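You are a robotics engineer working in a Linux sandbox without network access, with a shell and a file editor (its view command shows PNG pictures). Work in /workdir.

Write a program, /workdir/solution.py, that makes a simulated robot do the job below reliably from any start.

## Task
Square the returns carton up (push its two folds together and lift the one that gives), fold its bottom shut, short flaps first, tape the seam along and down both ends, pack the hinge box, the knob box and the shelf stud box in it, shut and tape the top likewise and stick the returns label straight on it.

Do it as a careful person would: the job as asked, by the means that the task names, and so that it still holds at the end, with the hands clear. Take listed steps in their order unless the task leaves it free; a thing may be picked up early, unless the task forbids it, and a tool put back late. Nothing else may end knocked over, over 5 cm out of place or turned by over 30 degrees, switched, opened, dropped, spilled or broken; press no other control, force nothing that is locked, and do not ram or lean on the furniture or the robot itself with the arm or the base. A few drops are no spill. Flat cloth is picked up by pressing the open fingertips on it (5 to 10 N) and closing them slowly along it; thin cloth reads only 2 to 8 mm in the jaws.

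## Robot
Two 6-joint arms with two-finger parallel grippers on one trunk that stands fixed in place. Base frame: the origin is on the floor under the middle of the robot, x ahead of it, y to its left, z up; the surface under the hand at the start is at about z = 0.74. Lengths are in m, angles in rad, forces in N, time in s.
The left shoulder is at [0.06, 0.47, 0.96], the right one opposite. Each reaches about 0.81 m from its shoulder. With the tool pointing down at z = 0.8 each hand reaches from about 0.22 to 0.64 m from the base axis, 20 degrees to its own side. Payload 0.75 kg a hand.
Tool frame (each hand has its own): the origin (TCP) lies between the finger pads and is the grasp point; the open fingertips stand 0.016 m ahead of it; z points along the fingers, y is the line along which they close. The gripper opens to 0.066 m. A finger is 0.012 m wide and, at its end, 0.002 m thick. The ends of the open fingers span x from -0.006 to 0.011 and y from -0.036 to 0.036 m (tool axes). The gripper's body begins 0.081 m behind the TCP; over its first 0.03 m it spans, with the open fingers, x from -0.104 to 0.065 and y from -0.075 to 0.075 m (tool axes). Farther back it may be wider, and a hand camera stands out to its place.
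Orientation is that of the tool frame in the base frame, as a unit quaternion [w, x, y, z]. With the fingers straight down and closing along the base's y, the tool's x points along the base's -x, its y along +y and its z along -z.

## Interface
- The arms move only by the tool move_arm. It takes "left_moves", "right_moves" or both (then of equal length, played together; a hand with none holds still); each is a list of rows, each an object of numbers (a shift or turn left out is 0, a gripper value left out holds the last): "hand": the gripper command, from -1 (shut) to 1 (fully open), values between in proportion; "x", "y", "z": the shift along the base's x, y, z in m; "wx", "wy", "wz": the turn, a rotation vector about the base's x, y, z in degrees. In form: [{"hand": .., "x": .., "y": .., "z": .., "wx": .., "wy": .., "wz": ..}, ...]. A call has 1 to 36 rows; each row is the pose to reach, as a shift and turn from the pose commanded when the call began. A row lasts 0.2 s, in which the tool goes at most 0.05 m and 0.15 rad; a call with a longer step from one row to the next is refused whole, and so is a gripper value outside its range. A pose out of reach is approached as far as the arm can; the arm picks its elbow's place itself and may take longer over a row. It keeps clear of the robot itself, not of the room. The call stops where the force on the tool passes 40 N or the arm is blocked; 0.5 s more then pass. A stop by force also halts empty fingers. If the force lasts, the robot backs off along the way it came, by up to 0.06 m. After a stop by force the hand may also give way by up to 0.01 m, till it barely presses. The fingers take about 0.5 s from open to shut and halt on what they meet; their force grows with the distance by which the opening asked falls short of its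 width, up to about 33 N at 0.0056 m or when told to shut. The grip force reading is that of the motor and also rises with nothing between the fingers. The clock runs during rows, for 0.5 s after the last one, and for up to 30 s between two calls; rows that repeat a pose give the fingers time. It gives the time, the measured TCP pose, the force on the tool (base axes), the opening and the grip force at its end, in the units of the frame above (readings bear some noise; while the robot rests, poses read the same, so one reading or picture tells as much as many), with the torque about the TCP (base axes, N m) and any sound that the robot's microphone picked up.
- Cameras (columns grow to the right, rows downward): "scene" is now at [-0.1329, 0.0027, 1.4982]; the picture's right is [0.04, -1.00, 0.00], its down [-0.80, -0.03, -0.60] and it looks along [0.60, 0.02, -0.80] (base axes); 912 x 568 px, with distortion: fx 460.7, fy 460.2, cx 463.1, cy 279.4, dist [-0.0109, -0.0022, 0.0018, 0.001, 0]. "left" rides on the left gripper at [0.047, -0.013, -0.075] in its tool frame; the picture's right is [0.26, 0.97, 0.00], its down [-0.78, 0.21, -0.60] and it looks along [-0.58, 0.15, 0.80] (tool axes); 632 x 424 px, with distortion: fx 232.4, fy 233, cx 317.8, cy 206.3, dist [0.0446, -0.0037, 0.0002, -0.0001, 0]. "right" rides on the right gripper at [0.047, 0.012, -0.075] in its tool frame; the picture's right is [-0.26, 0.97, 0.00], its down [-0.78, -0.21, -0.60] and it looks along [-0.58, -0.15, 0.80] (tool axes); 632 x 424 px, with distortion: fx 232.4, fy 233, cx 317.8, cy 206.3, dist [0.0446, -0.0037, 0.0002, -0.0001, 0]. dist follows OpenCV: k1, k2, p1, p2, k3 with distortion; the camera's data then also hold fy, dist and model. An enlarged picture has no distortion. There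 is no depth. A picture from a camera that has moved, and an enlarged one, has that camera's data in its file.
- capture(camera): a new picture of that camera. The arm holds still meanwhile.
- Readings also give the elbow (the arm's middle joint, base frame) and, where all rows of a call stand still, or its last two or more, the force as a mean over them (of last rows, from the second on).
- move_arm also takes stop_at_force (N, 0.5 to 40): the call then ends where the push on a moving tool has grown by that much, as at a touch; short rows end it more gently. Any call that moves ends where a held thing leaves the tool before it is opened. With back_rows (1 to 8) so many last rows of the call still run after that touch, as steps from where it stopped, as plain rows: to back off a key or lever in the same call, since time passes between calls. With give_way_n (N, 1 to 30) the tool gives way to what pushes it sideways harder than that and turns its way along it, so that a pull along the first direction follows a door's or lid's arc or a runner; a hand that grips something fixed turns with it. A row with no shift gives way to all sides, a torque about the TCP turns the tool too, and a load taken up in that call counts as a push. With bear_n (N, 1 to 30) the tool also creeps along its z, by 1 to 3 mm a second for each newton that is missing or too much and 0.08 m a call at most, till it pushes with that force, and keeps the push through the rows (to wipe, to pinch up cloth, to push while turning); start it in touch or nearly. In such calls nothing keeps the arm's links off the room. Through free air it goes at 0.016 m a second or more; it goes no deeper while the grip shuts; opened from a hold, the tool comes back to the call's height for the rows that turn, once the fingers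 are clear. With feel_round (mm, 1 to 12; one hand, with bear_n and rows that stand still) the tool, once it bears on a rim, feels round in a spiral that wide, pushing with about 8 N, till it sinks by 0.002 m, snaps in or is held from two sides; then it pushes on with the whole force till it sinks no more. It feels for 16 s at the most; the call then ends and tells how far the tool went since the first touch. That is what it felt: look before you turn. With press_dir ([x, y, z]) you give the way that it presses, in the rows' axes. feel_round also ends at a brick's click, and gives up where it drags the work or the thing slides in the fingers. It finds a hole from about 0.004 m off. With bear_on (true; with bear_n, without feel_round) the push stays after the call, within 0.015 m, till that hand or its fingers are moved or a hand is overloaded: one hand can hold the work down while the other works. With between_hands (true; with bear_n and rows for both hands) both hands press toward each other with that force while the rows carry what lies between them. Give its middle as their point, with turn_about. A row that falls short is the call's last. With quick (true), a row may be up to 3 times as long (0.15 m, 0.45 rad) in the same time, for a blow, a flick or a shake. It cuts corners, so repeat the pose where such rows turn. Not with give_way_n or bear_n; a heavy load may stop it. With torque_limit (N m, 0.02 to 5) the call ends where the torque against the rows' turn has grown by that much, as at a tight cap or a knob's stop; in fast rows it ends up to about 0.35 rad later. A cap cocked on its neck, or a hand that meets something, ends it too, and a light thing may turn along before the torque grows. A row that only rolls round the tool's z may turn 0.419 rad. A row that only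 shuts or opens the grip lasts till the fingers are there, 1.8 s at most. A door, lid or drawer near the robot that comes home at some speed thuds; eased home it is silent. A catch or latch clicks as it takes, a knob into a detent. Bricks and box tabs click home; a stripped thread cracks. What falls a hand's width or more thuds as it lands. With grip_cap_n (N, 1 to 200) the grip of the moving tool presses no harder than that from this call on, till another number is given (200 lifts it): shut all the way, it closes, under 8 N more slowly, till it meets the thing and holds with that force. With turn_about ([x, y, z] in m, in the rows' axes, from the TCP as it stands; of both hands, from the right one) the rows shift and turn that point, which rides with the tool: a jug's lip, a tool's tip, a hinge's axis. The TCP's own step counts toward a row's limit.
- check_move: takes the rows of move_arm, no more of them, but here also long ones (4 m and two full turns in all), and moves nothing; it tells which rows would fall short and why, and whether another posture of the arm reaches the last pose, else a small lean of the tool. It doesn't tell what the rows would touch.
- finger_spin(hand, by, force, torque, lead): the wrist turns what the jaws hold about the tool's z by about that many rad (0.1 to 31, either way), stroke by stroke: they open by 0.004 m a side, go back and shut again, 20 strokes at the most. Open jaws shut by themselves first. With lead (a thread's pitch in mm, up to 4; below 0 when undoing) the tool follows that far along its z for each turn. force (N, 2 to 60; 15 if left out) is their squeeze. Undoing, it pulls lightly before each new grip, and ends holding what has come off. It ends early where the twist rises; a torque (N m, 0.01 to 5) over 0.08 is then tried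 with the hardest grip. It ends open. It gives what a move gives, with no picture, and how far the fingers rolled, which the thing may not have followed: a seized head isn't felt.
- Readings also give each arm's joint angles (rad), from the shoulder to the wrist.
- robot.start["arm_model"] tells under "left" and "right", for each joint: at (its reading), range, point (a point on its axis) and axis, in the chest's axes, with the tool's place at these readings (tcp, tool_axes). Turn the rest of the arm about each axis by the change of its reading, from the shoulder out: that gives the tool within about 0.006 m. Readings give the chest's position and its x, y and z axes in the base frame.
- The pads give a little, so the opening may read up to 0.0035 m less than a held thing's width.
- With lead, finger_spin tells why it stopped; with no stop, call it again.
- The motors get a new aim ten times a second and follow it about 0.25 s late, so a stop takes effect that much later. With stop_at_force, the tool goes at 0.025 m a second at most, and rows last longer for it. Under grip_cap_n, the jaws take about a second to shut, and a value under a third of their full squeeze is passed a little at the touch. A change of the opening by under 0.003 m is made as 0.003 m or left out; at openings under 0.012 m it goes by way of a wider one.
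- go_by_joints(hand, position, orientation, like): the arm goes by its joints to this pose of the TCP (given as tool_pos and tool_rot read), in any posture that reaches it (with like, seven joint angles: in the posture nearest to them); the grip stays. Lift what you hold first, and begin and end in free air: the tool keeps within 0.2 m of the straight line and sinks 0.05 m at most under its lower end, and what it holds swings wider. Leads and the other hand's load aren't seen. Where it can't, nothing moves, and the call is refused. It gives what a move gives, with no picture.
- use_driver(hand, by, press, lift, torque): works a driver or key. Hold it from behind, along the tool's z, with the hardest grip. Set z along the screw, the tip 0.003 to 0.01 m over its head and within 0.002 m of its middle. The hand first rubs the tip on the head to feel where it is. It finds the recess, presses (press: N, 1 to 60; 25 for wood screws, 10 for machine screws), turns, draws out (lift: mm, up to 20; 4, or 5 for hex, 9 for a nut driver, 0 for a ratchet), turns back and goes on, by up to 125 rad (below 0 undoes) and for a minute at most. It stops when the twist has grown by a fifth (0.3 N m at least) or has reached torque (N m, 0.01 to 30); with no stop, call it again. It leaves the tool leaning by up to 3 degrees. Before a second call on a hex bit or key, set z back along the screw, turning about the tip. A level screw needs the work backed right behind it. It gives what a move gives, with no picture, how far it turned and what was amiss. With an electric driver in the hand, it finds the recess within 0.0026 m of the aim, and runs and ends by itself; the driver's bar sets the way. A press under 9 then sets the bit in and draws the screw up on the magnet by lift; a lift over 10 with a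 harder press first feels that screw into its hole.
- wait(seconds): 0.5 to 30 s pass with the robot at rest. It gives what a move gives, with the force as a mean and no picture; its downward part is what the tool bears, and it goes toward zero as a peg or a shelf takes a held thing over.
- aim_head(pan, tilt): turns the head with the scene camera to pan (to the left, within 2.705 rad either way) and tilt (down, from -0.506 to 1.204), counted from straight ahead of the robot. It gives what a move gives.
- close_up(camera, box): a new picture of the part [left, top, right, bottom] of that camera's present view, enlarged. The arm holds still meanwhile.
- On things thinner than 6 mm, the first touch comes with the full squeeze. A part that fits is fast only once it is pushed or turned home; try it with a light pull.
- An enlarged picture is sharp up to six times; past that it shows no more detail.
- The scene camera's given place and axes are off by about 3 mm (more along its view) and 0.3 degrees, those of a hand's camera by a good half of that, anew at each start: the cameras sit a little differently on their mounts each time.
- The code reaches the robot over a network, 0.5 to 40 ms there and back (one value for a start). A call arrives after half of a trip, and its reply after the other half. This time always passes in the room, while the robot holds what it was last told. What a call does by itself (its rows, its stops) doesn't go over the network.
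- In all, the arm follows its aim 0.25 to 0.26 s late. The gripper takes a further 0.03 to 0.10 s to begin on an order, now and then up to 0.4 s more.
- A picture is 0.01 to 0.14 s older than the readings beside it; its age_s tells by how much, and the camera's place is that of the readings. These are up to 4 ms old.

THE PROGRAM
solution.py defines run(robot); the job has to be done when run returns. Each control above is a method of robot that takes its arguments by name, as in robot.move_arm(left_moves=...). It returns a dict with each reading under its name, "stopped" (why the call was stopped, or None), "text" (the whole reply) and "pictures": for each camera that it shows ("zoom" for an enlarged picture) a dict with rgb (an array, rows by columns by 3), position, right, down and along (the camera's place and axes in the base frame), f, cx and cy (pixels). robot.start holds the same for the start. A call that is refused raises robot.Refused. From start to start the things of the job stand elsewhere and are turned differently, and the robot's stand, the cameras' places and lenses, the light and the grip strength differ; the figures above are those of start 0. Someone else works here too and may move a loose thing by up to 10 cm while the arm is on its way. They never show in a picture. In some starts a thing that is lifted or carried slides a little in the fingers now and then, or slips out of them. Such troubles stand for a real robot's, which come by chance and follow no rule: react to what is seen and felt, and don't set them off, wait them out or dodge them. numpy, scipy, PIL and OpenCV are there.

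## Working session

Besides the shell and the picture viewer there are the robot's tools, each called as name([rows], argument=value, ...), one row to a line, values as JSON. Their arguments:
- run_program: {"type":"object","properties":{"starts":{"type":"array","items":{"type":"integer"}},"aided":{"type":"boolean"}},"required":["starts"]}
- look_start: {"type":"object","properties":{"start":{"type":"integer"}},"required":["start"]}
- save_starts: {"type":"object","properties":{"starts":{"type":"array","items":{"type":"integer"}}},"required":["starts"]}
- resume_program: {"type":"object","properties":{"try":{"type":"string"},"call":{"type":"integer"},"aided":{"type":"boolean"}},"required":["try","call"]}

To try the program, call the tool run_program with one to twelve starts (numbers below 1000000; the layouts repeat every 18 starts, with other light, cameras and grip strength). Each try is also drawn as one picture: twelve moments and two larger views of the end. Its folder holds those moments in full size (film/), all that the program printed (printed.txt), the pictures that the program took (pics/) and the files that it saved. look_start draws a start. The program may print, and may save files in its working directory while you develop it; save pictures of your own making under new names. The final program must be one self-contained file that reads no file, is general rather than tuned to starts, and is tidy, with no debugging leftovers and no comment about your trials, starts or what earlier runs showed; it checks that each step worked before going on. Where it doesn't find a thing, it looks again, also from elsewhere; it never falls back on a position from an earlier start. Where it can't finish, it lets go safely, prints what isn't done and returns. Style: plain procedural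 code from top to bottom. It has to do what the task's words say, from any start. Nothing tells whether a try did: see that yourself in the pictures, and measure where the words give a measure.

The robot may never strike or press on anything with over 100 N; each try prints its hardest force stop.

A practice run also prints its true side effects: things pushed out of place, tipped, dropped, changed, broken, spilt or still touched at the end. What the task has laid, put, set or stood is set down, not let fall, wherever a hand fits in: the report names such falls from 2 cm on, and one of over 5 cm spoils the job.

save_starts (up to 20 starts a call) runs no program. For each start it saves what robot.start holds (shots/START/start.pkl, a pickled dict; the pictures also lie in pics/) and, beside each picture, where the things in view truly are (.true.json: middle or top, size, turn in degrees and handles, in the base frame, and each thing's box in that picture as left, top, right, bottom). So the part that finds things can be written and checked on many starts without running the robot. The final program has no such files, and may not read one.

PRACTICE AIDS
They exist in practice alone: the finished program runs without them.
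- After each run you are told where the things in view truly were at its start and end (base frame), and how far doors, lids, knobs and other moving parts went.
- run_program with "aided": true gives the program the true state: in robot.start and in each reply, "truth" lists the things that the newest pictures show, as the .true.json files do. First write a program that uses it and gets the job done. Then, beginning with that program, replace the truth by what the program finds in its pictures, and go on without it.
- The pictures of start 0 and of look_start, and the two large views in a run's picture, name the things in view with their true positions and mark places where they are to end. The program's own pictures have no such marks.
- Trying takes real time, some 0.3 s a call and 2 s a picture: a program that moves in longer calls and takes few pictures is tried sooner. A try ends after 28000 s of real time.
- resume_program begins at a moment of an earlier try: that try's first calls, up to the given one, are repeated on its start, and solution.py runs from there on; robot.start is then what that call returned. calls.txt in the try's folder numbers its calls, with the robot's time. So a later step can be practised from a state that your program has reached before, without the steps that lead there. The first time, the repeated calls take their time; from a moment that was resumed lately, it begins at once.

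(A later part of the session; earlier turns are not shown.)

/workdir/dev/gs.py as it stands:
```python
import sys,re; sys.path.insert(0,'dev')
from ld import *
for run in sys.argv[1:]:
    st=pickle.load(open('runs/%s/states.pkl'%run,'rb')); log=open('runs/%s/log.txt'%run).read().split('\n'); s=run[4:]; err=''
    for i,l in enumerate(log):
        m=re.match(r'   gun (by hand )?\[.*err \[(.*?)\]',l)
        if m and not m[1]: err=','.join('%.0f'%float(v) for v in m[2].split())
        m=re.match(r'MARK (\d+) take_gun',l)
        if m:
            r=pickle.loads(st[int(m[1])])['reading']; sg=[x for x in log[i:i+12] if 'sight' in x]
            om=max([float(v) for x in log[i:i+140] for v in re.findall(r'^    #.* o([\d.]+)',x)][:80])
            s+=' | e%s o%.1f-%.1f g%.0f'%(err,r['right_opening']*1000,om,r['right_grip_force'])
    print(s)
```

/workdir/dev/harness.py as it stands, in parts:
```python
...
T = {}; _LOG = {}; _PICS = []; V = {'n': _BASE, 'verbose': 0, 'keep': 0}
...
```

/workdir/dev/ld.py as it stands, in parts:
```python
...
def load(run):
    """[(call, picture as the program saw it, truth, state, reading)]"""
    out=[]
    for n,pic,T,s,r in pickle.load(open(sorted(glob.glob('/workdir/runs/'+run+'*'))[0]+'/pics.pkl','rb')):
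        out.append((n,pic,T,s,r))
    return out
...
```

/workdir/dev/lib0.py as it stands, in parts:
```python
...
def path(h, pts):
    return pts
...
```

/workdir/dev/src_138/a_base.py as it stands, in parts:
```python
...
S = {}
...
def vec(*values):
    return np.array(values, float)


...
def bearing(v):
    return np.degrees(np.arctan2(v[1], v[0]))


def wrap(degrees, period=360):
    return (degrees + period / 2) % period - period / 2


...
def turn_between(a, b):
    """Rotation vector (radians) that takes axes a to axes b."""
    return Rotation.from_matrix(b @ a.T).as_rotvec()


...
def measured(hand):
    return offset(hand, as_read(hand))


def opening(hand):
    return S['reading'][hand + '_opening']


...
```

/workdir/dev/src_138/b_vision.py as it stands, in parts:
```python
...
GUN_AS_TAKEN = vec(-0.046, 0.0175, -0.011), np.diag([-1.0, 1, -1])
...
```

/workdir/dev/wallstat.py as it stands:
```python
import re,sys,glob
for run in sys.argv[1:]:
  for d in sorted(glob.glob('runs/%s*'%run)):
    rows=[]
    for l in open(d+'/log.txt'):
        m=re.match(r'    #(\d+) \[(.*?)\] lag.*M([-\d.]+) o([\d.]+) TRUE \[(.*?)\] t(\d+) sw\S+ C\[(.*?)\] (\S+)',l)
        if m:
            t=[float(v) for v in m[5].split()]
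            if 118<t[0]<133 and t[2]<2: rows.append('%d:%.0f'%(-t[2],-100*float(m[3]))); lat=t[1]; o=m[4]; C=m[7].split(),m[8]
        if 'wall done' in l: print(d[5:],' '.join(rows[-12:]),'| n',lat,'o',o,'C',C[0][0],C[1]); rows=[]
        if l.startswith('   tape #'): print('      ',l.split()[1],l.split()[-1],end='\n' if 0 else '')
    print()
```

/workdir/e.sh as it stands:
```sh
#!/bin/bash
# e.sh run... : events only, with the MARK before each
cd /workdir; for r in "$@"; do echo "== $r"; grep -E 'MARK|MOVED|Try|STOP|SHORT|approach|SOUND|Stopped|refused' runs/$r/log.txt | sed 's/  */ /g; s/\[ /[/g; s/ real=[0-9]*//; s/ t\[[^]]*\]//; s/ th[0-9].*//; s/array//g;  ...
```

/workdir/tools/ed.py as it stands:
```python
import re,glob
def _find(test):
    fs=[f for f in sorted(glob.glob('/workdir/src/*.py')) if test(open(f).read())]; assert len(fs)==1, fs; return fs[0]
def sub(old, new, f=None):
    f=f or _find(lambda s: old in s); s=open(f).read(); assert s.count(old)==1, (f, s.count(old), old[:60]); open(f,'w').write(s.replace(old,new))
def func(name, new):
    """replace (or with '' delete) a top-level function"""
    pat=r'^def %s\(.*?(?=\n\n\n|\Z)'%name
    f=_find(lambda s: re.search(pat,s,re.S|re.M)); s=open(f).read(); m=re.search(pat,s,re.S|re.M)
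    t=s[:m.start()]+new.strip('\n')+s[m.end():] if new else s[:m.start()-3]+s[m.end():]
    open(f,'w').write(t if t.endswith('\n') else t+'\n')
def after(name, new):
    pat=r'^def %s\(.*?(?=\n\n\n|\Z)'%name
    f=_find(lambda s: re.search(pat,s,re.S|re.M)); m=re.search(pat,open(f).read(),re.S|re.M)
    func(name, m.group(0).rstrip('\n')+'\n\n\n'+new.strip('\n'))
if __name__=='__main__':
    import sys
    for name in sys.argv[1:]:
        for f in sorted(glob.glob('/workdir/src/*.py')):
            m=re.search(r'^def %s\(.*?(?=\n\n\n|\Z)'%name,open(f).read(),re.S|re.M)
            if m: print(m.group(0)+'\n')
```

```bash
cd /workdir && tail -30 dev/harness.py; cat r.sh; python3 dev/gs.py runs/138_start{2,4,5,6,7,8,10,11,13,15} 2>&1 | cut -c1-170 | head -70; grep -n "GUN_AS_TAKEN\s*=\|^ROLLER\|^NOSE\|^GUN_\|^WALL_\|^ROLLING" src/*.py
```

```text
    finally:
        _pk.dump(_LOG, open('states.pkl', 'wb'))
        if _PICS: _pk.dump(_PICS, open('pics.pkl', 'wb'))
        sys.stdout.close(); sys.stdout = out; lines = open('log.txt').read().split('\n')
        print('\n'.join(l[:150] for l in lines if l.startswith(('Try', 'Stop', 'The', '   STOP', '   MOVED', '   REPLAY')) or 'Error' in l)[-700:])
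        blank()
def gunpose(*a, **k):
    g = T.get('blue tape gun'); g and print('      gun', g['centre'], g['yaw'], g['tilt'])
_approach = approach
def approach(*a, **k):
    before = true_carton()
    try: return _approach(*a, **k)
    except RuntimeError:
        c = true_carton(); print('   approach #%d: truly' % V['n'], before and before[:2], '->', c and c[:2], 'seen', S['carton'], 'm%.2f' % V.get('match', 0)); raise
_after('stroke', lambda r, *a: print('   stroke ->', S['carton'][0][:2], round(S['carton'][1])))

def tips(tag=''):
    c = true_carton(); O, yaw = S['carton']; yt = yaw + wrap(c[1] - yaw, 180); B = turn(Z, yt); s = ''
    for h in HANDS:
        p, R, _ = measured(h); s += ' %s%s g%s F%s' % (h[0], np.round((p + R @ TIP - c[0]) @ B * 1000).astype(int), np.round(lag(h) @ B * 1000).astype(int), np.round(force(h) @ B).astype(int))
    s = '%s C%s %.0f %s%s' % (tag, np.round((c[0] - O) @ B * 1000).astype(int)[:2], yt - yaw, ' '.join('%s=%.0f' % (k.split()[2][0], f['now']) for k, f in sorted(T.items()) if ('top flap' if O[2] == UPRIGHT else 'bottom flap') in k), s)
    print(' '.join(s.split()).replace('[ ', '['))
def inside():
    c = true_carton(); O, yaw = S['carton']; yt = yaw + wrap(c[1] - yaw, 180); B = turn(Z, yt)
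    print('   inside', *['%s%s %.0f t%.0f' % (k[0], np.round((T[k]['centre'] - at_height(c[0], TABLE)) @ B * 1000).astype(int), wrap(T[k]['yaw'] - yt - 90, 180), T[k].get('tilt', 0)) for k in BOXES if k in T and np.linalg.norm(T[k]['centre'] - c[0]) < 0.13])
_after('pack_box', lambda r, *a: inside())
def lab(*a,**k):
    t=T.get("returns label"); c=true_carton(); O,yaw=(c[0],wrap(c[1],180)) if c else S["carton"]
    t and print("   label at", np.round((vec(*t["centre"])-lid(O))@turn(Z,yaw)*1000), round(t["yaw"]+90-yaw), t["tilt"], t["foot_top_z"])
_after('find_laid_label', lambda r, *a: (print('   stuck', r and (np.round((r[0] - lid(S['carton'][0])) @ turn(Z, S['carton'][1]) * 1000), round(r[1] - S['carton'][1], 1))), lab()))
#!/bin/bash
# r.sh run first last : roller log between calls, short
cd /workdir; grep -E '^    #' runs/$1*/log.txt | awk -v a=$2 -v b=$3 '{n=substr($1,2)+0} n>=a&&n<=b' | sed 's/  */ /g; s/\. / /g; s/\.\]/]/g; s/\[ /[/g; s/ TRUE//; s/ lag/ L/; s/ sw[-0-9]*//; s/-0\b/0/g' | sed "${CUT:-s/ C\[.*//}" | cut -c1-100
Traceback (most recent call last):
  File "/workdir/dev/gs.py", line 4, in <module>
    st=pickle.load(open('runs/%s/states.pkl'%run,'rb')); log=open('runs/%s/log.txt'%run).read().split('\n'); s=run[4:]; err=''
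                   ~~~~^^^^^^^^^^^^^^^^^^^^^^^^^^^^^^^
FileNotFoundError: [Errno 2] No such file or directory: 'runs/runs/138_start2/states.pkl'
src/b_vision.py:17:ROLLER, ROLL, GUN_GRIP = vec(0.1415, -0.0505, 0), vec(0.036, 0.0085, 0), vec(-0.046, -0.0175, 0)
src/b_vision.py:18:GUN_END, GUN_HALF, GUN_SAG = vec(-0.13, -0.0175, 0), 0.029, 0.015
src/b_vision.py:19:GUN_AS_TAKEN = vec(-0.046, 0.0175, -0.011), np.diag([-1.0, 1, -1])
src/b_vision.py:20:ROLLING_TWIST, WALL_TWIST, WALL_TILT = 0.44, 0.92, 76
src/b_vision.py:21:NOSE = ROLLER + vec(0, -0.01, -GUN_HALF)
```

```bash
cd /workdir && ./e.sh 138_start5 138_start8 138_start2; grep -E "tape #|MARK.*(tape|gun|fold_long)" runs/138_start8/log.txt | cut -c1-50 | tr -s ' ' | paste -sd'|' | cut -c1-3000
```

```text
== 138_start5
[646:spread_flaps]  MOVED #648 shelf stud box [-77. -6. 0.] 0 hand 0.08
TRY the shelf stud box is not under the hand
[858:take_gun]  STOP #946 row 5 (right hand): the arm was blocked
TRY an arm was stopped on its way
[955:put_gun_back] TRY a finger has landed on the tape gun
Stopped, because a finger has landed on the tape gun. Not done: taping its top, labelling it.
== 138_start8
[123:shift_box]  MOVED #128 shelf stud box [-17. 13. 0.] -1 hand 0.07
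 MOVED #129 shelf stud box [-31. 26. 0.] -1 hand 0.07
TRY the shelf stud box is not under the hand
[178:shift_box]  STOP #191 row 3 (right hand):  56 N 
[216:drag_flat]  STOP #246 row 1 (left hand):  40 N 
 STOP #260 row 2 (right hand): the arm was blocked (hand on something outside)
 STOP #262 row 14 (right hand): the arm was blocked (hand on something outside)
TRY the folds do not give
[446:fold_long] TRY the fingers have missed the handle of the tape gun
[1510:arrange]  STOP #1525 row 1 (right hand):  40 N 
TRY the fingers have missed the handle of the tape gun
[1668:arrange] Stopped, because the tape has gaps. Not done: taping its bottom, packing the boxes, folding its top shut, taping its top, labellin
== 138_start2
[109:shift_box]  MOVED #111 shelf stud box [40. 26. 0.] 0 hand 0.07
 MOVED #112 shelf stud box [40. 26. 0.] 1 hand 0.08
TRY the shelf stud box is not under the hand
MARK 446 fold_long t=580 real=808 O[ 0.374 -0.039 | tape #448 .#........ near wall False| tape #469 .#........ near wall False|MARK 485 take_gun t=626 real=886 O[ 0.374 -0.04 | tape #519 .#..###### near wall False|MARK 578 put_gun_back t=719 real=1064 O[ 0.375 -0.| tape #585 ....###### near wall False| tape #642 ######.... near wall True|MARK 666 take_gun t=810 real=1211 O[ 0.376 -0.034 | tape #700 #.#######. near wall True| tape #729 #.#######. near wall True| tape #757 #.#######. near wall True|MARK 821 put_gun_back t=950 real=1491 O[ 0.38 -0.| tape #828 #########. near wall True| tape #888 .######### near wall False| tape #944 #########. near wall True|MARK 969 take_gun t=1104 real=1732 O[ 0.371 -0.023| tape #993 #########. near wall True| tape #1016 #########. near wall True| tape #1040 #########. near wall True|MARK 1103 put_gun_back t=1224 real=1968 O[ 0.371 -| tape #1110 #########. near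 wall True| tape #1166 ########## near wall False| tape #1223 #########. near wall True|MARK 1253 take_gun t=1378 real=2194 O[ 0.375 -0.01| tape #1278 #########. near wall True| tape #1305 #.#######. near wall True| tape #1331 ########## near wall True|MARK 1391 put_gun_back t=1506 real=2443 O[ 0.378 -| tape #1398 ########## near wall True| tape #1454 ########## near wall False| tape #1512 ########## near wall True| tape #1531 ########## near wall True|MARK 1546 take_gun t=1667 real=2648 O[ 0.376 -0.01|MARK 1610 put_gun_back t=1736 real=2755 O[ 0.378 -| tape #1617 ########## near wall True
```

```bash
cd /workdir && python3 dev/gs.py 138_start{2,4,5,6,7,8,10,11,13,15} 2>&1 | cut -c1-250; sed -n 1,30p src/b_vision.py; python3 tools/ed.py gun_parts lying_gun find_hanging_gun find_tape; ls runs/138_start8/ runs/138_start8/film | head -40
```

```text
start2 | e0,2 o21.8-25.0 g21 | e0,2 o20.4-23.3 g22 | e1,2 o21.8-24.1 g21 | e-0,2 o19.9-24.1 g20 | e0,2 o20.4-23.3 g21 | e1,2 o19.9-22.5 g20
start4 | e2,-1 o21.8-23.4 g28 | e2,-0 o20.5-21.8 g28 | e2,-0 o21.8-22.1 g28 | e1,0 o20.5-20.8 g28 | e1,1 o20.5-20.8 g28
start5 | e1,8 o20.3-20.6 g33 | e0,8 o19.9-20.3 g33 | e1,8 o19.9-19.9 g33
start6 | e7,-2 o21.1-21.1 g33 | e7,-1 o20.3-20.3 g33 | e7,-2 o20.3-21.1 g33 | e7,-2 o21.1-20.3 g33 | e7,-2 o19.9-19.9 g33
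start7 | e7,-4 o21.8-23.1 g27 | e6,-3 o20.2-20.6 g28 | e6,-4 o21.8-25.0 g28 | e6,-4 o21.8-23.7 g28
start8 | e5,-5 o21.9-24.3 g20 | e6,-4 o21.9-23.0 g20 | e6,-4 o21.9-23.6 g20 | e5,-4 o21.9-23.5 g20 | e6,-5 o21.9-24.1 g20
start10 | e-1,2 o21.7-22.9 g33 | e-1,3 o21.7-22.9 g32 | e-1,2 o21.7-22.9 g33 | e-1,2 o21.7-22.6 g33
start11 | e1,1 o20.4-21.1 g31 | e-0,1 o20.7-21.1 g31 | e-0,1 o19.9-20.4 g31 | e0,1 o20.4-20.6 g31 | e0,0 o20.2-20.2 g31
start13 | e7,3 o21.7-22.1 g33 | e8,3 o21.7-22.0 g33 | e8,3 o21.7-22.4 g33 | e8,4 o21.7-22.4 g33 | e8,3 o21.7-21.7 g33
start15 | e1,4 o20.1-21.8 g26 | e0,5 o20.1-21.1 g25 | e1,4 o20.1-21.5 g23 | e1,4 o19.5-21.5 g25


# -------------------------------------------------------------- the things

BOXES = {'hinge box': ('green', 0.1, 0.052, 0.038), 'knob box': ('yellow', 0.08, 0.045, 0.038),
         'shelf stud box': ('red', 0.065, 0.042, 0.028)}
# Where each goes in the carton, along its seam and over its floor, so that the short flaps can swing past them.
PACKING = (('shelf stud box', -0.052, 0.004), ('hinge box', 0.014, 0), ('knob box', 0.003, 0.036))
NEAT_GRASPS = ((0, 16, 0), (180, 16, 0))
LABEL_LONG, LABEL_WIDE, LABEL_HEIGHT = 0.114, 0.076, TABLE + 0.075

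# The carton: half its outer length and width, its flaps, and the height of its middle either way up.
HALF_LONG, HALF_WIDE, FLAP = 0.1135, 0.0785, 0.075
BOTTOM_UP, UPRIGHT = TABLE + 0.126, TABLE + 0.052

# The tape gun in its own axes: toward the nose, toward the top of the roll, along the roll's axle.
ROLLER, ROLL, GUN_GRIP = vec(0.1415, -0.0505, 0), vec(0.036, 0.0085, 0), vec(-0.046, -0.0175, 0)
GUN_END, GUN_HALF, GUN_SAG = vec(-0.13, -0.0175, 0), 0.029, 0.015
GUN_AS_TAKEN = vec(-0.046, 0.0175, -0.011), np.diag([-1.0, 1, -1])
ROLLING_TWIST, WALL_TWIST, WALL_TILT = 0.44, 0.92, 76
NOSE = ROLLER + vec(0, -0.01, -GUN_HALF)


def cuboid(centre, R, size):
    return centre + (vec(*np.ndindex(2, 2, 2)) - 0.5) * size @ R.T


def drum(centre, radius, length):
    return np.array([centre + heading(a) * radius + Z * length * s for a in range(0, 360, 24) for s in (-0.5, 0.5)])

def gun_parts():
    roll = drum(ROLL, 0.054, 0.05)
    return {'roll': roll, 'roller': drum(ROLLER, 0.012, 2 * GUN_HALF), 'tape': np.vstack([roll, drum(ROLLER, 0.012, 0.05)]),
            'hub': drum(ROLL, 0.037, 0), 'handle': cuboid(vec(-0.0915, -0.0175, 0), np.eye(3), vec(0.123, 0.018, 0.034))}

def lying_gun(x, y, yaw, face):
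    """Middle and axes of the gun on the table; face is 1 with the roll to the left of the handle, else -1."""
    return vec(x, y, TABLE + GUN_HALF), turn(Z, yaw) @ np.diag([1, face, face])

def find_hanging_gun(picture, middle, R):
    """Where the roller of the gun in the hand is, and the gun's axes as it has swung; None if it is not there."""
    def pose(slip, aside, swing, tilt):
        swung = R @ turn(Y, swing) @ turn(Z, tilt)
        return middle + R @ (GUN_GRIP + X * slip + Z * aside) - swung @ GUN_GRIP, swung

    placed = lambda part: lambda *values: [pose(*values)[0] + part @ pose(*values)[1].T]
    layers = []
    for colour, part in (('blue', gun_parts()['handle']), ('orange', gun_parts()['tape'])):
        near = morph(draw(picture, placed(part)(0, 0, 0, 0)), cv2.MORPH_DILATE, 15)
        found = [mask for mask in patches(morph(picture[colour], cv2.MORPH_OPEN, 3), 8) if near[mask].mean() > 0.3]
        if not found:
            return None
        layers.append((np.any(found, axis=0), picture['dark'], placed(part)))
    values, match = fit(picture, layers, [(0, 0, swing, 0) for swing in (0, -20, -10, 10, 20)], (0.01, 0.005, 4, 3),
                        vec(0.005, 0, 0, 0.004))
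    middle, swung = pose(*values)
    return (middle + swung @ ROLLER, R @ turn(Y, values[2])) if match > 0.5 else None

def find_tape(picture, O, yaw):
    """The places along the seam that are seen to be bare, and whether tape runs down the near wall."""
    u, n = heading(yaw), heading(yaw + 90)

    def bare(point, run):
        points = np.array([[point + run * a + n * b for a in (-0.004, 0, 0.004)] for b in np.linspace(-0.018, 0.018, 10)])
        tape, card = (sample(picture, mask, points).sum() for mask in (picture['orange'], picture['card'] & ~picture['orange']))
        return card > max(tape, 4)

    gaps = [along for along in np.linspace(-0.099, 0.099, 10) if bare(lid(O) + u * along, u)]
    return gaps, not any(bare(lid(O) - u * HALF_LONG - Z * down, Z) for down in (0.016, 0.037))

runs/138_start8/:
calls.txt
film
film.png
log.txt
pics
pics.pkl
printed.txt
solution.py
states.pkl

runs/138_start8/film:
00_0s.png
01_14s.png
02_92s.png
03_162s.png
04_311s.png
05_452s.png
06_632s.png
07_863s.png
08_1180s.png
09_1383s.png
10_1618s.png
11_1810s.png
```

```bash
cd /workdir && CUT='s/xx//' ./r.sh 138_start8 1568 1600; python3 dev/wallstat.py 138_start2 2>&1 | cut -c1-200 | tail; python3 dev/wallstat.py 138_start8 2>&1 | cut -c1-200 | tail;  ls runs/138_start8/pics | sed -n '150,175p' | paste -sd' '; cat dev/pv.py
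```

```text
 #1574 [147 -1 -7] L[-4 8 15] F[2 1 -3] M0.14 o21.9 [141 2 -11] t78 C[-3 -1] 0
 #1575 [143 2 -9] L[-5 6 18] F[3 3 -5] M0.12 o21.9 [137 4 -12] t78 C[-3 -1] 0
 #1576 [137 0 -16] L[-4 6 26] F[4 4 -5] M0.13 o21.9 [132 1 -20] t79 C[-3 -1] 0
 #1577 [133 0 -10] L[-5 6 25] F[5 3 -4] M0.11 o21.9 [126 1 -14] t79 C[-3 -1] 0
 #1578 [132 -2 -9] L[-9 9 26] F[5 5 -5] M0.04 o21.9 [126 -1 -12] t78 C[-3 -1] 0
 #1579 [129 0 -7] L[-11 10 26] F[5 4 -4] M0.14 o21.9 [125 -3 -11] t78 C[-5 -2] 3
 #1580 [128 1 -6] L[-14 11 26] F[6 4 -5] M0.24 o21.9 [124 -4 -10] t78 C[-5 -1] 3
 #1581 [126 3 -5] L[-18 11 25] F[7 4 -4] M0.30 o21.9 [126 -1 -9] t77 C[-6 -1] 3
 #1582 [125 3 -6] L[-21 13 25] F[6 3 -6] M0.44 o21.9 [126 0 -9] t76 C[-6 -1] 3
 #1583 [120 2 -5] L[-22 14 24] F[8 4 -6] M0.49 o22.2 [126 0 -10] t75 C[-6 -1] 3
 #1584 [118 3 -6] L[-25 15 24] F[7 4 -6] M0.50 o22.2 [126 2 -9] t74 C[-7 -1] 3
 #1585 [115 3 -5] L[-26 16 24] F[7 4 -5] M0.53 o22.4 [125 1 -10] t74 C[-7 0] 3
 #1586 [110 3 -5] L[-27 17 24] F[8 2 -4] M0.51 o22.7 [125 0 -9] t72 C[-7 1] 3
 #1587 [105 6 -6] L[-26 15 24] F[8 4 -4] M0.49 o23.2 [126 3 -9] t70 C[-7 1] 3
 #1588 [101 6 -6] L[-27 16 24] F[7 4 -5] M0.54 o23.5 [124 3 -9] t70 C[-7 1] 3
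 #1589 [99 3 -10] L[-25 16 23] F[7 5 -4] M0.55 o23.6 [125 3 -12] t69 C[-7 1] 3
 #1590 [99 3 -11] L[-24 14 19] F[7 4 -4] M0.55 o23.6 [125 3 -13] t68 C[-7 1] 3
 #1591 [97 2 -14] L[-23 14 17] F[7 3 -4] M0.57 o23.6 [126 3 -16] t68 C[-7 2] 3
 #1592 [96 2 -15] L[-21 12 13] F[5 3 -3] M0.57 o23.6 [125 3 -17] t68 C[-8 2] 3
 #1593 [96 1 -18] L[-20 13 11] F[5 2 -4] M0.56 o23.8 [125 4 -20] t67 C[-8 2] 3
 #1594 [95 0 -21] L[-19 13 9] F[3 1 -2] M0.56 o23.8 [126 3 -23] t67 C[-8 2] 3
 #1595 [95 0 -24] L[-19 13 7] F[4 0 -2] M0.56 o23.8 [127 4 -25] t67 C[-8 2] 3
 #1596 [95 0 -28] L[-18 13 6] F[4 0 -2] M0.54 o23.8 [125 4 -30] t67 C[-8 2] 3
 #1597 [95 1 -29] L[-18 11 2] F[4 0 0] M0.42 o23.8 [124 4 -31] t67 C[-7 2] 3
 #1598 [96 1 -32] L[-22 12 0] F[5 1 0] M0.54 o23.9 [126 6 -33] t67 C[-7 2] 3
 #1599 [96 1 -36] L[-21 12 -1] F[5 0 1] M0.58 o24.0 [127 6 -37] t66 C[-7 2] 3
 #1600 [97 0 -42] L[-22 12 0] F[5 0 0] M0.58 o24.1 [129 8 -43] t66 C[-7 2] 3
       #318 False       #376 False138_start2 19:54 19:51 20:54 21:48 21:52 24:60 27:58 28:50 31:62 36:65 39:63 43:66 | n -2.0 o 25.0 C -6. 2
       #447 False       #501 True       #559 True138_start2 14:72 17:74 19:68 21:78 24:77 25:75 28:77 29:72 31:80 34:82 38:82 40:79 | n 23.0 o 23.3 C -4. 1
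       #640 True       #697 False       #752 True138_start2 17:51 20:54 22:56 24:59 24:45 25:51 29:60 32:52 32:56 37:57 40:58 44:54 | n 4.0 o 24.1 C -4. 1
       #837 True       #893 True       #920 False       #1115 False       #1160 False138_start2 14:67 17:73 19:71 19:64 21:74 26:73 26:63 28:72 32:79 34:79 38:76 42:82 | n 21.0 o 23.7 C -3. 1
       #1237 False       #1294 False       #1352 False138_start2 15:69 16:65 17:70 19:77 22:78 27:67 27:80 30:76 32:74 36:79 42:70 44:79 | n 7.0 o 23.3 C 0. 0
       #1428 False       #1486 True138_start2 13:65 13:72 14:70 16:66 19:72 24:66 26:71 28:59 32:70 38:69 41:66 48:61 | n 18.0 o 22.5 C -5. -1
       #1577 True       #1635 True
       #448 False       #469 False       #519 False138_start8 13:57 15:54 18:58 19:55 21:49 27:55 30:50 33:36 37:60 40:59 43:59 49:55 | n 3.0 o 24.3 C -7. 3
       #585 False       #642 True       #700 True       #729 True       #757 True138_start8 14:72 15:66 18:65 21:56 24:52 27:47 29:50 30:63 34:72 38:70 42:72 47:66 | n 16.0 o 24.4 C -3. 6
       #828 True       #888 False       #944 True       #993 True       #1016 True       #1040 True138_start8 14:60 19:58 22:55 24:48 27:36 28:37 30:50 32:47 35:59 40:56 44:61 49:61 | n -4.0 o 24.1 C 
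       #1110 True       #1166 False       #1223 True       #1278 True       #1305 True       #1331 True138_start8 15:64 18:46 22:60 24:54 25:46 30:59 30:55 32:53 35:63 40:56 43:52 48:58 | n -2.0 o 23.
       #1398 True       #1454 False       #1512 True       #1531 True138_start8 13:55 16:57 17:57 20:56 23:56 25:56 30:54 31:42 33:54 37:58 43:58 48:53 | n 5.0 o 24.1 C -7. 3
       #1617 True
114_left.png 1157_zoom.json 1157_zoom.png 1163_zoom.json 1163_zoom.png 1164_zoom.json 1164_zoom.png 1165_zoom.json 1165_zoom.png 1169_zoom.json 1169_zoom.png 1181_zoom.json 1181_zoom.png 1184_zoom.json 1184_zoom.png 1193_zoom.json 1193_zoom.png 1197_zoom.json 1197_zoom.png 1206_zoom.json 1206_zoom.png 1209_zoom.json 1209_zoom.png 1218_zoom.json 1218_zoom.png 1220_zoom.json
import sys,pickle,glob,cv2,numpy as np
# pv.py cols width run:n run:n ...  -> m.png
cols,w=int(sys.argv[1]),int(sys.argv[2]); ims=[]; cache={}
for a in sys.argv[3:]:
    run,ns=a.split(':')
    if run not in cache: cache[run]=pickle.load(open(sorted(glob.glob('runs/%s*'%run))[0]+'/pics.pkl','rb'))
    for n in ns.split(','):
        it=min(cache[run],key=lambda p:abs(p[0]-int(n)))
        im=cv2.imdecode(it[1]['rgb'],1)[...,::-1]; im=cv2.resize(im,(w,int(w*im.shape[0]/im.shape[1])),interpolation=cv2.INTER_AREA).copy()
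        cv2.putText(im,'%s #%d'%(run,it[0]),(4,14),0,0.45,(0,0,255),1); ims.append(im)
h=max(i.shape[0] for i in ims); ims=[np.pad(i,((0,h-i.shape[0]),(0,0),(0,0))) for i in ims]
while len(ims)%cols: ims.append(ims[0]*0)
cv2.imwrite('m.png',np.vstack([np.hstack(ims[i:i+cols]) for i in range(0,len(ims),cols)]))
```

```bash
cd /workdir && cat dev/ld.py; cat > dev/gs2.py <<'P'
import sys,pickle,re
sys.path.insert(0,'dev')
from ld import *
np.set_printoptions(precision=1,suppress=True,linewidth=200)
def true_gun(T):
    g = T['blue tape gun']; c = vec(*g['centre']); d = c - g['handles'][0]; R0 = measured('right')[1] @ GUN_AS_TAKEN[1]
    def f(v):
        R = Rotation.from_rotvec(v).as_matrix() @ R0
        return np.r_[(R @ vec(0.093, 0.0175, 0) - d) / 0.0007, (np.degrees(np.arccos(R[2, 2])) - g['tilt']) / 0.4, wrap(bearing(R[:, 0]) - g['yaw']) / 0.4 * np.hypot(R[0, 0], R[1, 0]), v * 8]
    return c, Rotation.from_rotvec(least_squares(f, vec(.01, .01, .01)).x).as_matrix() @ R0
for run in sys.argv[1:]:
    P=pickle.load(open('runs/%s/pics.pkl'%run,'rb')); log=open('runs/%s/log.txt'%run).read()
    for n in map(int,re.findall(r'MARK (\d+) take_gun',log)):
        it=[p for p in P if p[0]>n and 'blue tape gun' in p[2]][0]
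        S.update(it[3]); S['reading']=it[4]
        c,R=true_gun(it[2]); p,H,_=measured('right')
        print(run[4:],n,'o%.1f'%(opening('right')*1000),'tcp in gun',(p-c)@R*1000,'turn',np.degrees(turn_between(GUN_AS_TAKEN[1],H.T@R)))
P
python3 dev/gs2.py 138_start{2,4,7,8,5,6,10,13,11,15}
```

```text
import pickle,sys,re,glob
exec(''.join(open(f).read() for f in sorted(glob.glob('/workdir/src/*.py'))))
np.set_printoptions(precision=3,suppress=True,linewidth=190)
def load(run):
    """[(call, picture as the program saw it, truth, state, reading)]"""
    out=[]
    for n,pic,T,s,r in pickle.load(open(sorted(glob.glob('/workdir/runs/'+run+'*'))[0]+'/pics.pkl','rb')):
        out.append((n,pic,T,s,r))
    return out
def ready(item):
    n,pic,T,s,r=item; S.update({'eye offsets':np.zeros(6),'joint offsets':{h:np.zeros(6) for h in HANDS}}); S.update(s); S['reading']=r
    p=dict(pic,rgb=cv2.imdecode(pic['rgb'],1)); cam='scene'
    if p['rgb'].shape[0]==424 and p['f']<300: cam=min(HANDS,key=lambda h:np.linalg.norm(vec(*r[h+'_tool_pos'])-p['position']))
    p=true_view(p,cam)
    if 'dist' not in p: p.update(rgb=cv2.resize(p['rgb'],None,fx=.5,fy=.5,interpolation=cv2.INTER_AREA),f=p['f']/2,cx=p['cx']/2-.25,cy=p['cy']/2-.25)
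    w=s.get(cam+' wood')
    if w is None: w=wood_colour(p,at_height(measured(cam)[0],TABLE)+np.stack(np.meshgrid(*[np.arange(-.15,.15,0.005)]*2,0),-1)[:,:,0])
    return sort_colours(p,w)
def pic(run,n): 
    it=[i for i in load(run) if i[0]==n][0]; return ready(it),it[2]
start2 337 o21.8 tcp in gun [-39.5 -21.3  -6.3] turn [-1.4 -1.6 -0.1]
start2 524 o20.4 tcp in gun [-44.2 -21.  -10.4] turn [ 0.9 -0.8  1.3]
start2 767 o21.8 tcp in gun [-43.6 -18.7  -6. ] turn [ 0.7 -3.2  0.2]
start2 1129 o19.9 tcp in gun [-46.  -20.9 -10.9] turn [-1.4  6.2  1.6]
start2 1317 o20.4 tcp in gun [-43.3 -20.4  -9.9] turn [ 1.  -1.1  0.5]
start2 1498 o19.9 tcp in gun [-48.8 -18.9 -10.7] turn [1.5 4.2 0.6]
start4 313 o21.8 tcp in gun [-39.  -15.9  -7.5] turn [2.  1.2 1. ]
start4 528 o20.5 tcp in gun [-40.1 -16.   -9. ] turn [-0.3  0.1  0.7]
start4 926 o21.8 tcp in gun [-39.  -15.9  -5.9] turn [ 0.3 -0.   1.6]
start4 1024 o20.5 tcp in gun [-42.4 -19.   -8.5] turn [ 0.8 -0.4  1.3]
start4 1169 o20.5 tcp in gun [-40.4 -15.7  -9. ] turn [1.2 0.  0.7]
start7 395 o21.8 tcp in gun [-38.2  -8.3  -5.1] turn [ 2.  -1.2  1. ]
start7 572 o20.2 tcp in gun [-43.1  -8.1 -10.3] turn [0.5 0.9 1.3]
start7 982 o21.8 tcp in gun [-39.7  -7.3  -6.3] turn [ 1.2 -1.3  1.8]
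start7 1192 o21.8 tcp in gun [-39.6  -7.8  -5.2] turn [-1.1 -1.4  1.5]
start8 485 o21.9 tcp in gun [-44.5 -16.3  -2.9] turn [ 1.3 -3.6  1.8]
start8 666 o21.9 tcp in gun [-45.5 -16.   -2.7] turn [ 2.4 -3.5  2. ]
start8 969 o21.9 tcp in gun [-44.6 -15.3  -2.6] turn [ 0.9 -4.   2. ]
start8 1253 o21.9 tcp in gun [-46.4 -15.9  -2.4] turn [-0.2  3.6  2.1]
start8 1546 o21.9 tcp in gun [-39.6 -15.   -0.7] turn [ 1.2 -1.7  2.3]
start5 299 o20.3 tcp in gun [-44.2 -24.1 -16.9] turn [-0.3  1.2  1.3]
start5 469 o19.9 tcp in gun [-45.4 -23.9 -14.9] turn [ 3.  -2.5  0.8]
start5 858 o19.9 tcp in gun [-46.3 -23.7 -18.9] turn [ 1.4 12.9  1.3]
start6 276 o21.1 tcp in gun [-47.7 -15.6  -6.5] turn [ 1.8 -2.  -0.4]
start6 440 o20.1 tcp in gun [-49.4 -15.7  -9.7] turn [-0.9  2.4  0.6]
start6 859 o20.3 tcp in gun [-48.9 -15.7  -8.7] turn [ 3.6 -1.3  1.1]
start6 1015 o20.1 tcp in gun [-49.2 -14.6  -8. ] turn [ 1.3 -1.1  0.4]
start6 1185 o19.8 tcp in gun [-51.6 -14.8 -12.9] turn [-0.6 12.8  1.8]
start10 384 o21.7 tcp in gun [-46.4 -17.6  -4.9] turn [1.4 8.4 0.7]
start10 575 o21.7 tcp in gun [-43.  -16.4  -3.1] turn [ 2.1 -0.9  0.8]
start10 1003 o21.7 tcp in gun [-43.1 -18.2  -4.8] turn [-0.6  1.6  0.9]
start10 1181 o21.7 tcp in gun [-40.5 -16.9  -5.3] turn [ 2.  -0.4  0. ]
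start13 486 o21.7 tcp in gun [-40.3 -12.9 -11.3] turn [ 2.1 -0.4  0.2]
start13 671 o21.7 tcp in gun [-40.3 -13.3 -12.4] turn [-1.3 -0.2  0.1]
start13 1070 o21.7 tcp in gun [-41.2 -12.4 -10.5] turn [-0.4 -0.5  0.5]
start13 1226 o21.7 tcp in gun [-39.4 -13.3 -11.6] turn [-1.7 -0.4  0.6]
start13 1403 o21.7 tcp in gun [-39.9 -12.8 -11.7] turn [-0.  -0.6  0.5]
start11 279 o20.4 tcp in gun [-45.4 -19.8  -9.4] turn [ 1.9 -1.1 -0. ]
start11 454 o20.7 tcp in gun [-47.  -20.9  -7.3] turn [ 5.3  0.6 -1. ]
start11 854 o19.9 tcp in gun [-46.7 -20.7 -10.1] turn [ 0.6  2.4 -0.5]
start11 1008 o20.4 tcp in gun [-44.5 -19.5  -8.3] turn [ 0.9 -1.  -0.2]
start11 1183 o20.2 tcp in gun [-46.5 -19.4  -9.3] turn [-0.6  0.   0.8]
start15 297 o20.1 tcp in gun [-41.2 -18.9 -15.9] turn [ 5.8  8.6 -0.6]
start15 492 o20.1 tcp in gun [-41.7 -20.6 -14.4] turn [ 0.4  2.6 -0. ]
start15 893 o20.1 tcp in gun [-42.7 -19.4 -14.3] turn [ 1.3  1.4 -0.4]
start15 1085 o19.5 tcp in gun [-43.9 -19.7 -15.5] turn [4.5 1.1 0.1]
```

```bash
cd /workdir && sed -i 's/s\/-0\\b\/0\/g/s\/-0\\([] ]\\)\/0\\1\/g/; s/ s\/ sw\[-0-9\]\*\/\/;//' r.sh; grep -n "wall done" -B3 runs/138_start2/log.txt | grep -o '#[0-9]*' | paste -sd' '; CUT='s/xx//' ./r.sh 138_start2 575 622 | awk 'NR%2==1';  CUT='s/xx//' ./r.sh 138_start2 1175 1220 | awk 'NR%2==1'; grep -E "sight #(5[67]|11[67])" runs/138_start2/log.txt
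```

```text
#429 #430 #431 #622 #623 #624 #819 #820 #821 #1219 #1220 #1221 #1410 #1411 #1412 #1559 #1560 #1561
 #575 [72 8 13] L[3 0 -6] F[3 3 6] M0.43 o19.9 [72 5 10] t97 sw1 C[1 0] -1
 #584 [146 -2 -11] L[-1 8 15] F[2 1 -3] M0.15 o19.9 [145 5 -14] t77 sw0 C[1 0] -1
 #586 [135 0 -18] L[0 8 30] F[5 6 -6] M0.11 o19.9 [134 6 -22] t78 sw-1 C[1 0] -1
 #588 [127 -1 -9] L[-2 8 30] F[6 6 -4] M0.07 o19.9 [125 4 -13] t77 sw-1 C[2 0] 0
 #590 [123 0 -6] L[-8 10 29] F[5 5 -5] M-0.11 o20.2 [124 25 -10] t77 sw5 C[1 1] 1
 #592 [118 2 -7] L[-13 13 30] F[7 6 -4] M-0.16 o19.9 [125 27 -12] t75 sw5 C[1 2] 1
 #594 [114 2 -6] L[-19 16 29] F[7 5 -5] M-0.38 o19.9 [126 27 -11] t73 sw6 C[0 2] 1
 #596 [109 3 -5] L[-24 18 28] F[9 5 -4] M-0.61 o20.2 [126 26 -10] t72 sw5 C[-1 1] 1
 #598 [106 3 -5] L[-27 18 28] F[8 4 -5] M-0.64 o20.4 [125 25 -11] t71 sw5 C[-2 1] 1
 #600 [103 3 -5] L[-29 18 27] F[9 5 -4] M-0.69 o20.6 [126 25 -10] t70 sw5 C[-2 1] 1
 #602 [100 2 -5] L[-29 18 26] F[9 5 -4] M-0.70 o20.8 [123 26 -9] t70 sw5 C[-2 0] 1
 #604 [97 2 -6] L[-29 18 27] F[9 6 -4] M-0.67 o21.0 [125 25 -10] t69 sw4 C[-3 0] 1
 #606 [94 2 -6] L[-30 18 28] F[9 5 -4] M-0.71 o21.2 [124 25 -10] t68 sw5 C[-3 0] 1
 #608 [92 2 -7] L[-31 19 29] F[8 4 -5] M-0.71 o21.4 [125 25 -10] t67 sw4 C[-3 0] 1
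 #610 [91 1 -9] L[-32 19 27] F[9 5 -4] M-0.75 o21.6 [125 26 -11] t67 sw4 C[-3 -2] 1
 #612 [89 0 -12] L[-30 19 20] F[7 4 -3] M-0.72 o21.8 [124 25 -14] t66 sw5 C[-3 -2] 1
 #614 [88 0 -18] L[-32 20 15] F[7 2 -2] M-0.68 o21.8 [125 24 -19] t66 sw5 C[-3 -2] 1
 #616 [88 0 -23] L[-33 21 11] F[5 2 -2] M-0.77 o21.8 [124 24 -24] t65 sw5 C[-3 -2] 1
 #618 [87 2 -27] L[-32 18 4] F[6 0 -1] M-0.77 o21.8 [124 24 -28] t65 sw5 C[-4 -1] 1
 #620 [85 2 -32] L[-31 17 -1] F[6 1 1] M-0.80 o22.5 [128 24 -31] t63 sw6 C[-4 -1] 1
 #622 [84 1 -39] L[-29 16 -3] F[6 0 2] M-0.82 o23.1 [131 23 -38] t62 sw6 C[-4 -1] 1
 #1175 [140 -5 15] L[10 12 35] F[-1 -1 -5] M0.16 o20.2 [139 -1 11] t80 sw-2 C[0 -1] -0
 #1183 [140 -4 -19] L[4 15 35] F[6 6 -5] M0.16 o20.2 [140 0 -24] t79 sw0 C[0 -1] -0
 #1185 [133 0 -10] L[2 12 37] F[4 6 -7] M0.13 o20.2 [131 4 -15] t78 sw-1 C[0 -1] -0
 #1187 [126 -2 -7] L[-1 15 38] F[6 6 -5] M0.04 o20.2 [126 2 -12] t78 sw-1 C[0 -1] -0
 #1189 [122 -1 -5] L[-8 18 37] F[7 6 -5] M-0.15 o20.2 [126 7 -10] t77 sw0 C[0 -1] -0
 #1191 [116 2 -5] L[-12 20 35] F[7 7 -6] M-0.25 o19.9 [126 17 -11] t75 sw2 C[-1 -1] -0
 #1193 [115 1 -5] L[-20 24 34] F[9 6 -6] M-0.44 o19.9 [126 16 -10] t74 sw2 C[-1 0] -0
 #1195 [111 4 -6] L[-25 24 34] F[8 6 -6] M-0.58 o20.2 [124 17 -11] t73 sw2 C[-1 0] -0
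 #1197 [105 2 -6] L[-28 26 34] F[9 6 -6] M-0.59 o20.6 [126 16 -10] t71 sw2 C[-1 0] -0
 #1199 [100 3 -6] L[-28 26 34] F[9 5 -6] M-0.62 o21.0 [125 15 -10] t70 sw2 C[-3 0] 1
 #1201 [96 3 -6] L[-30 26 34] F[9 6 -6] M-0.68 o21.4 [125 15 -10] t69 sw2 C[-3 0] 1
 #1203 [93 2 -6] L[-31 27 34] F[8 4 -6] M-0.72 o21.6 [126 15 -9] t67 sw2 C[-3 0] 1
 #1205 [91 1 -7] L[-31 27 30] F[8 5 -5] M-0.71 o21.8 [127 16 -10] t67 sw2 C[-3 0] 1
 #1207 [91 2 -10] L[-32 26 23] F[7 4 -4] M-0.73 o21.8 [126 16 -13] t66 sw3 C[-3 0] 1
 #1209 [89 2 -15] L[-32 25 19] F[7 3 -3] M-0.73 o22.1 [124 17 -17] t66 sw3 C[-3 0] 1
 #1211 [88 2 -18] L[-33 24 11] F[5 1 -2] M-0.64 o22.1 [127 16 -19] t65 sw4 C[-3 0] 1
 #1213 [86 3 -25] L[-34 23 8] F[6 1 -2] M-0.73 o22.5 [124 16 -26] t65 sw4 C[-3 0] 1
 #1215 [86 5 -27] L[-37 20 1] F[5 -1 1] M-0.72 o22.5 [126 19 -28] t64 sw5 C[-3 0] 1
 #1217 [84 2 -35] L[-35 19 -1] F[7 0 1] M-0.79 o23.1 [129 19 -34] t62 sw6 C[-3 0] 1
 #1219 [84 2 -44] L[-33 17 -2] F[6 -1 2] M-0.82 o23.7 [131 21 -42] t61 sw6 C[-3 0] 1
   sight #564 roller [ 3. -0. 19.] turn [0. 8. 0.]
   sight #576 roller [ 0. -0. 11.] turn [0. 6. 0.]
   sight #1164 roller [ 2. -1. 22.] turn [ 0.  9. -0.]
   sight #1174 roller [ 1. -1. 16.] turn [ 0.  7. -0.]
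```

```bash
cd /workdir && cat > dev/ws2.py <<'P'
import sys,re
# per wall pass: opening first-last, twist median, true n at 14/26/37 mm down, swing, tilt
for run in sys.argv[1:]:
    L=open('runs/%s/log.txt'%run).read().split('\n'); rows=[]
    for l in L:
        m=re.match(r'    #(\d+) \[(.*?)\] lag\[(.*?)\] F\[(.*?)\] M(\S+) o(\S+) TRUE \[(.*?)\] t(\S+) sw(\S+) C\[(.*?)\] (\S+)',l)
        if m: rows.append((int(m[1]),[float(v) for v in m[2].split()],float(m[5]),float(m[6]),[float(v) for v in m[7].split()],float(m[8]),float(m[9]),m[10],m[11]))
        if 'wall done' in l:
            w=[r for r in rows[-50:] if r[4][0]>110 and r[4][2]<-4 and r[2]<-0.2]
            if w:
                at=[min(w,key=lambda r:abs(r[4][2]+d)) for d in (14,26,37)]
                print(run[4:],'#%d'%w[0][0],'o%.1f-%.1f'%(w[0][3],w[-1][3]),' '.join('M%.2f n%.0f s%.0f t%.0f|'%(-r[2],r[4][1],r[6],r[5]) for r in at),'deep %.0f'%w[-1][4][2],'C',' '.join(w[-1][7].split()),w[-1][8])
            rows=[]
P
python3 dev/ws2.py 138_start{4,5,6,7,10,11,13,15}; for s in 4 6 7 11 13; do grep -oE "tape #.*|wall done" runs/138_start$s/log.txt | sed 's/tape #[0-9]* //; s/ near wall T.*/T/; s/ near wall F.*/F/; s/wall done/W/' | paste -sd' '; done
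```

```text
start4 #410 o21.8-24.0 M0.67 n-5 s-2 t68| M0.64 n-4 s-0 t67| M0.67 n0 s1 t65| deep -49 C -0. 6. 2
start4 #593 o20.5-21.1 M0.63 n-1 s-3 t76| M0.79 n-2 s-1 t72| M0.76 n-2 s-0 t72| deep -49 C -1. 5. -1
start4 #1054 o20.5-20.8 M0.74 n2 s-1 t75| M0.78 n-0 s-1 t73| M0.82 n-0 s-1 t72| deep -51 C -0. 2. -0
start4 #1224 o20.5-20.8 M0.30 n1 s-1 t78| M0.76 n7 s1 t74| M0.75 n5 s0 t74| deep -50 C 1. 2. -0
start5 #364 o20.3-20.6 M0.74 n-3 s-3 t73| M0.77 n-6 s-2 t72| M0.79 n-7 s-2 t71| deep -51 C -12. -4. 2
start5 #534 o19.9-19.9 M0.84 n2 s-1 t74| M0.73 n1 s-0 t74| M0.71 n0 s-0 t74| deep -48 C -9. -2. -1
start5 #921 o19.9-19.9 M0.72 n7 s1 t73| M0.78 n4 s1 t72| M0.68 n6 s2 t71| deep -53 C -8. -4. 1
start6 #338 o20.4-20.8 M0.78 n-8 s-1 t73| M0.88 n-8 s-1 t72| M0.70 n-7 s0 t71| deep -47 C -14. 5. 2
start6 #502 o20.1-20.3 M0.78 n10 s1 t73| M0.79 n9 s2 t72| M0.79 n9 s2 t72| deep -48 C -12. -1. -1
start6 #918 o20.1-20.3 M0.82 n8 s-1 t74| M0.79 n2 s0 t72| M0.74 n2 s-0 t72| deep -51 C -7. -1. 1
start6 #1071 o19.3-19.8 M0.85 n6 s1 t73| M0.79 n7 s2 t73| M0.58 n5 s2 t73| deep -49 C -10. -1. 1
start7 #468 o21.8-23.1 M0.74 n-8 s-1 t73| M0.71 n-6 s-1 t72| M0.69 n-5 s-0 t71| deep -51 C -12. 16. 3
start7 #641 o20.2-20.6 M0.76 n-1 s-3 t75| M0.70 n-2 s-1 t74| M0.80 n-1 s-1 t74| deep -50 C -14. 5. 1
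start7 #1048 o21.8-25.0 M0.21 n-2 s-3 t78| M0.71 n7 s1 t66| M0.76 n12 s3 t65| deep -46 C -14. 3. 1
start7 #1254 o21.8-23.7 M0.70 n4 s-1 t69| M0.74 n6 s1 t67| M0.68 n9 s2 t67| deep -48 C -13. 3. -0
start10 #455 o21.7-22.9 M0.89 n-9 s0 t67| M0.74 n-7 s2 t66| M0.67 n-6 s3 t65| deep -48 C -7. 14. 4
start10 #641 o21.7-22.9 M0.71 n-0 s-1 t71| M0.70 n1 s1 t69| M0.64 n7 s2 t69| deep -50 C -9. 4. 3
start10 #1068 o21.7-22.9 M0.69 n11 s2 t70| M0.71 n15 s3 t68| M0.63 n15 s4 t68| deep -45 C -10. 0. -1
start10 #1240 o21.7-22.6 M0.68 n10 s1 t72| M0.71 n12 s2 t70| M0.71 n10 s2 t70| deep -47 C -8. -1. -1
start11 #339 o20.4-20.4 M0.77 n-12 s-1 t73| M0.75 n-14 s-1 t72| M0.74 n-14 s-1 t71| deep -49 C -6. 9. 3
start11 #522 o20.9-21.1 M0.71 n-2 s0 t73| M0.68 n-0 s0 t73| M0.65 n-1 s1 t73| deep -49 C -4. 0. 2
start11 #907 o19.9-20.2 M0.81 n7 s0 t74| M0.72 n6 s1 t73| M0.70 n5 s1 t73| deep -51 C -2. -1. 0
start11 #1066 o20.4-20.6 M0.77 n8 s3 t72| M0.76 n7 s3 t72| M0.73 n6 s3 t72| deep -48 C -1. 1. 0
start13 #554 o21.7-22.1 M0.76 n-6 s-1 t73| M0.76 n-4 s1 t72| M0.75 n-4 s1 t71| deep -48 C -10. 5. 3
start13 #739 o21.7-22.0 M0.70 n-5 s-1 t74| M0.70 n-3 s-0 t72| M0.76 n-3 s-0 t72| deep -48 C -10. 1. 3
start13 #1124 o21.7-22.4 M0.76 n9 s0 t73| M0.77 n14 s2 t71| M0.69 n13 s2 t71| deep -48 C -8. -2. -2
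start13 #1289 o21.7-22.4 M0.79 n10 s1 t72| M0.74 n12 s2 t71| M0.78 n15 s3 t71| deep -48 C -5. -2. -1
start15 #369 o20.1-21.8 M0.73 n8 s2 t68| M0.79 n5 s2 t67| M0.77 n10 s4 t65| deep -45 C -5. 2. 3
start15 #567 o19.8-21.1 M0.70 n-3 s-2 t72| M0.77 n-1 s-1 t70| M0.70 n1 s1 t69| deep -49 C -10. 1. -1
start15 #968 o20.1-21.5 M0.64 n-2 s-2 t72| M0.71 n-1 s-0 t69| M0.82 n0 s1 t68| deep -45 C -6. 1. 1
start15 #1146 o19.5-21.5 M0.73 n1 s-2 t71| M0.75 n4 s0 t69| M0.81 n7 s2 t67| deep -51 C -7. 1. 1
.#........F .#.######.F .#.#######F W ....######F ######....T ##########T W ##########T ##########T ..........F .#..#.....F .##.#####.F .#..######F W ....######F ######....T ##########T W ##########T ##########T
..........F ...#.#####F W .....#####F #####.....T #.########T W ##########T ##########T ..........F .##..#....F .##..#####F W ......####F ####......T #.##.#####T W ####.#####T #####.####T #.########T ##########T
.#........F ....######F W ....######F ######....T #.########T W ##########T ##########T ..........F .#..#.....F .#..#.....F ....######F W ....######F ######....T #.####....T #.#.######T W ##########T ##########T
..........F .....#####F W .....#####F #####.....T #.#.######T W ##########T ##########T ..........F .##..####.F .##..#####F W .......###F ##........T #....#####T W ##...#####T #####..###T #.#.######T ##########T
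..........F .....#####F W .....#####F #####.....T #.########T W ##########T ##########T ..........F .##..####.F .##..#####F W ........##F ##........T #....#####T W ##...#####T #####..###T #.########T ##########T
```

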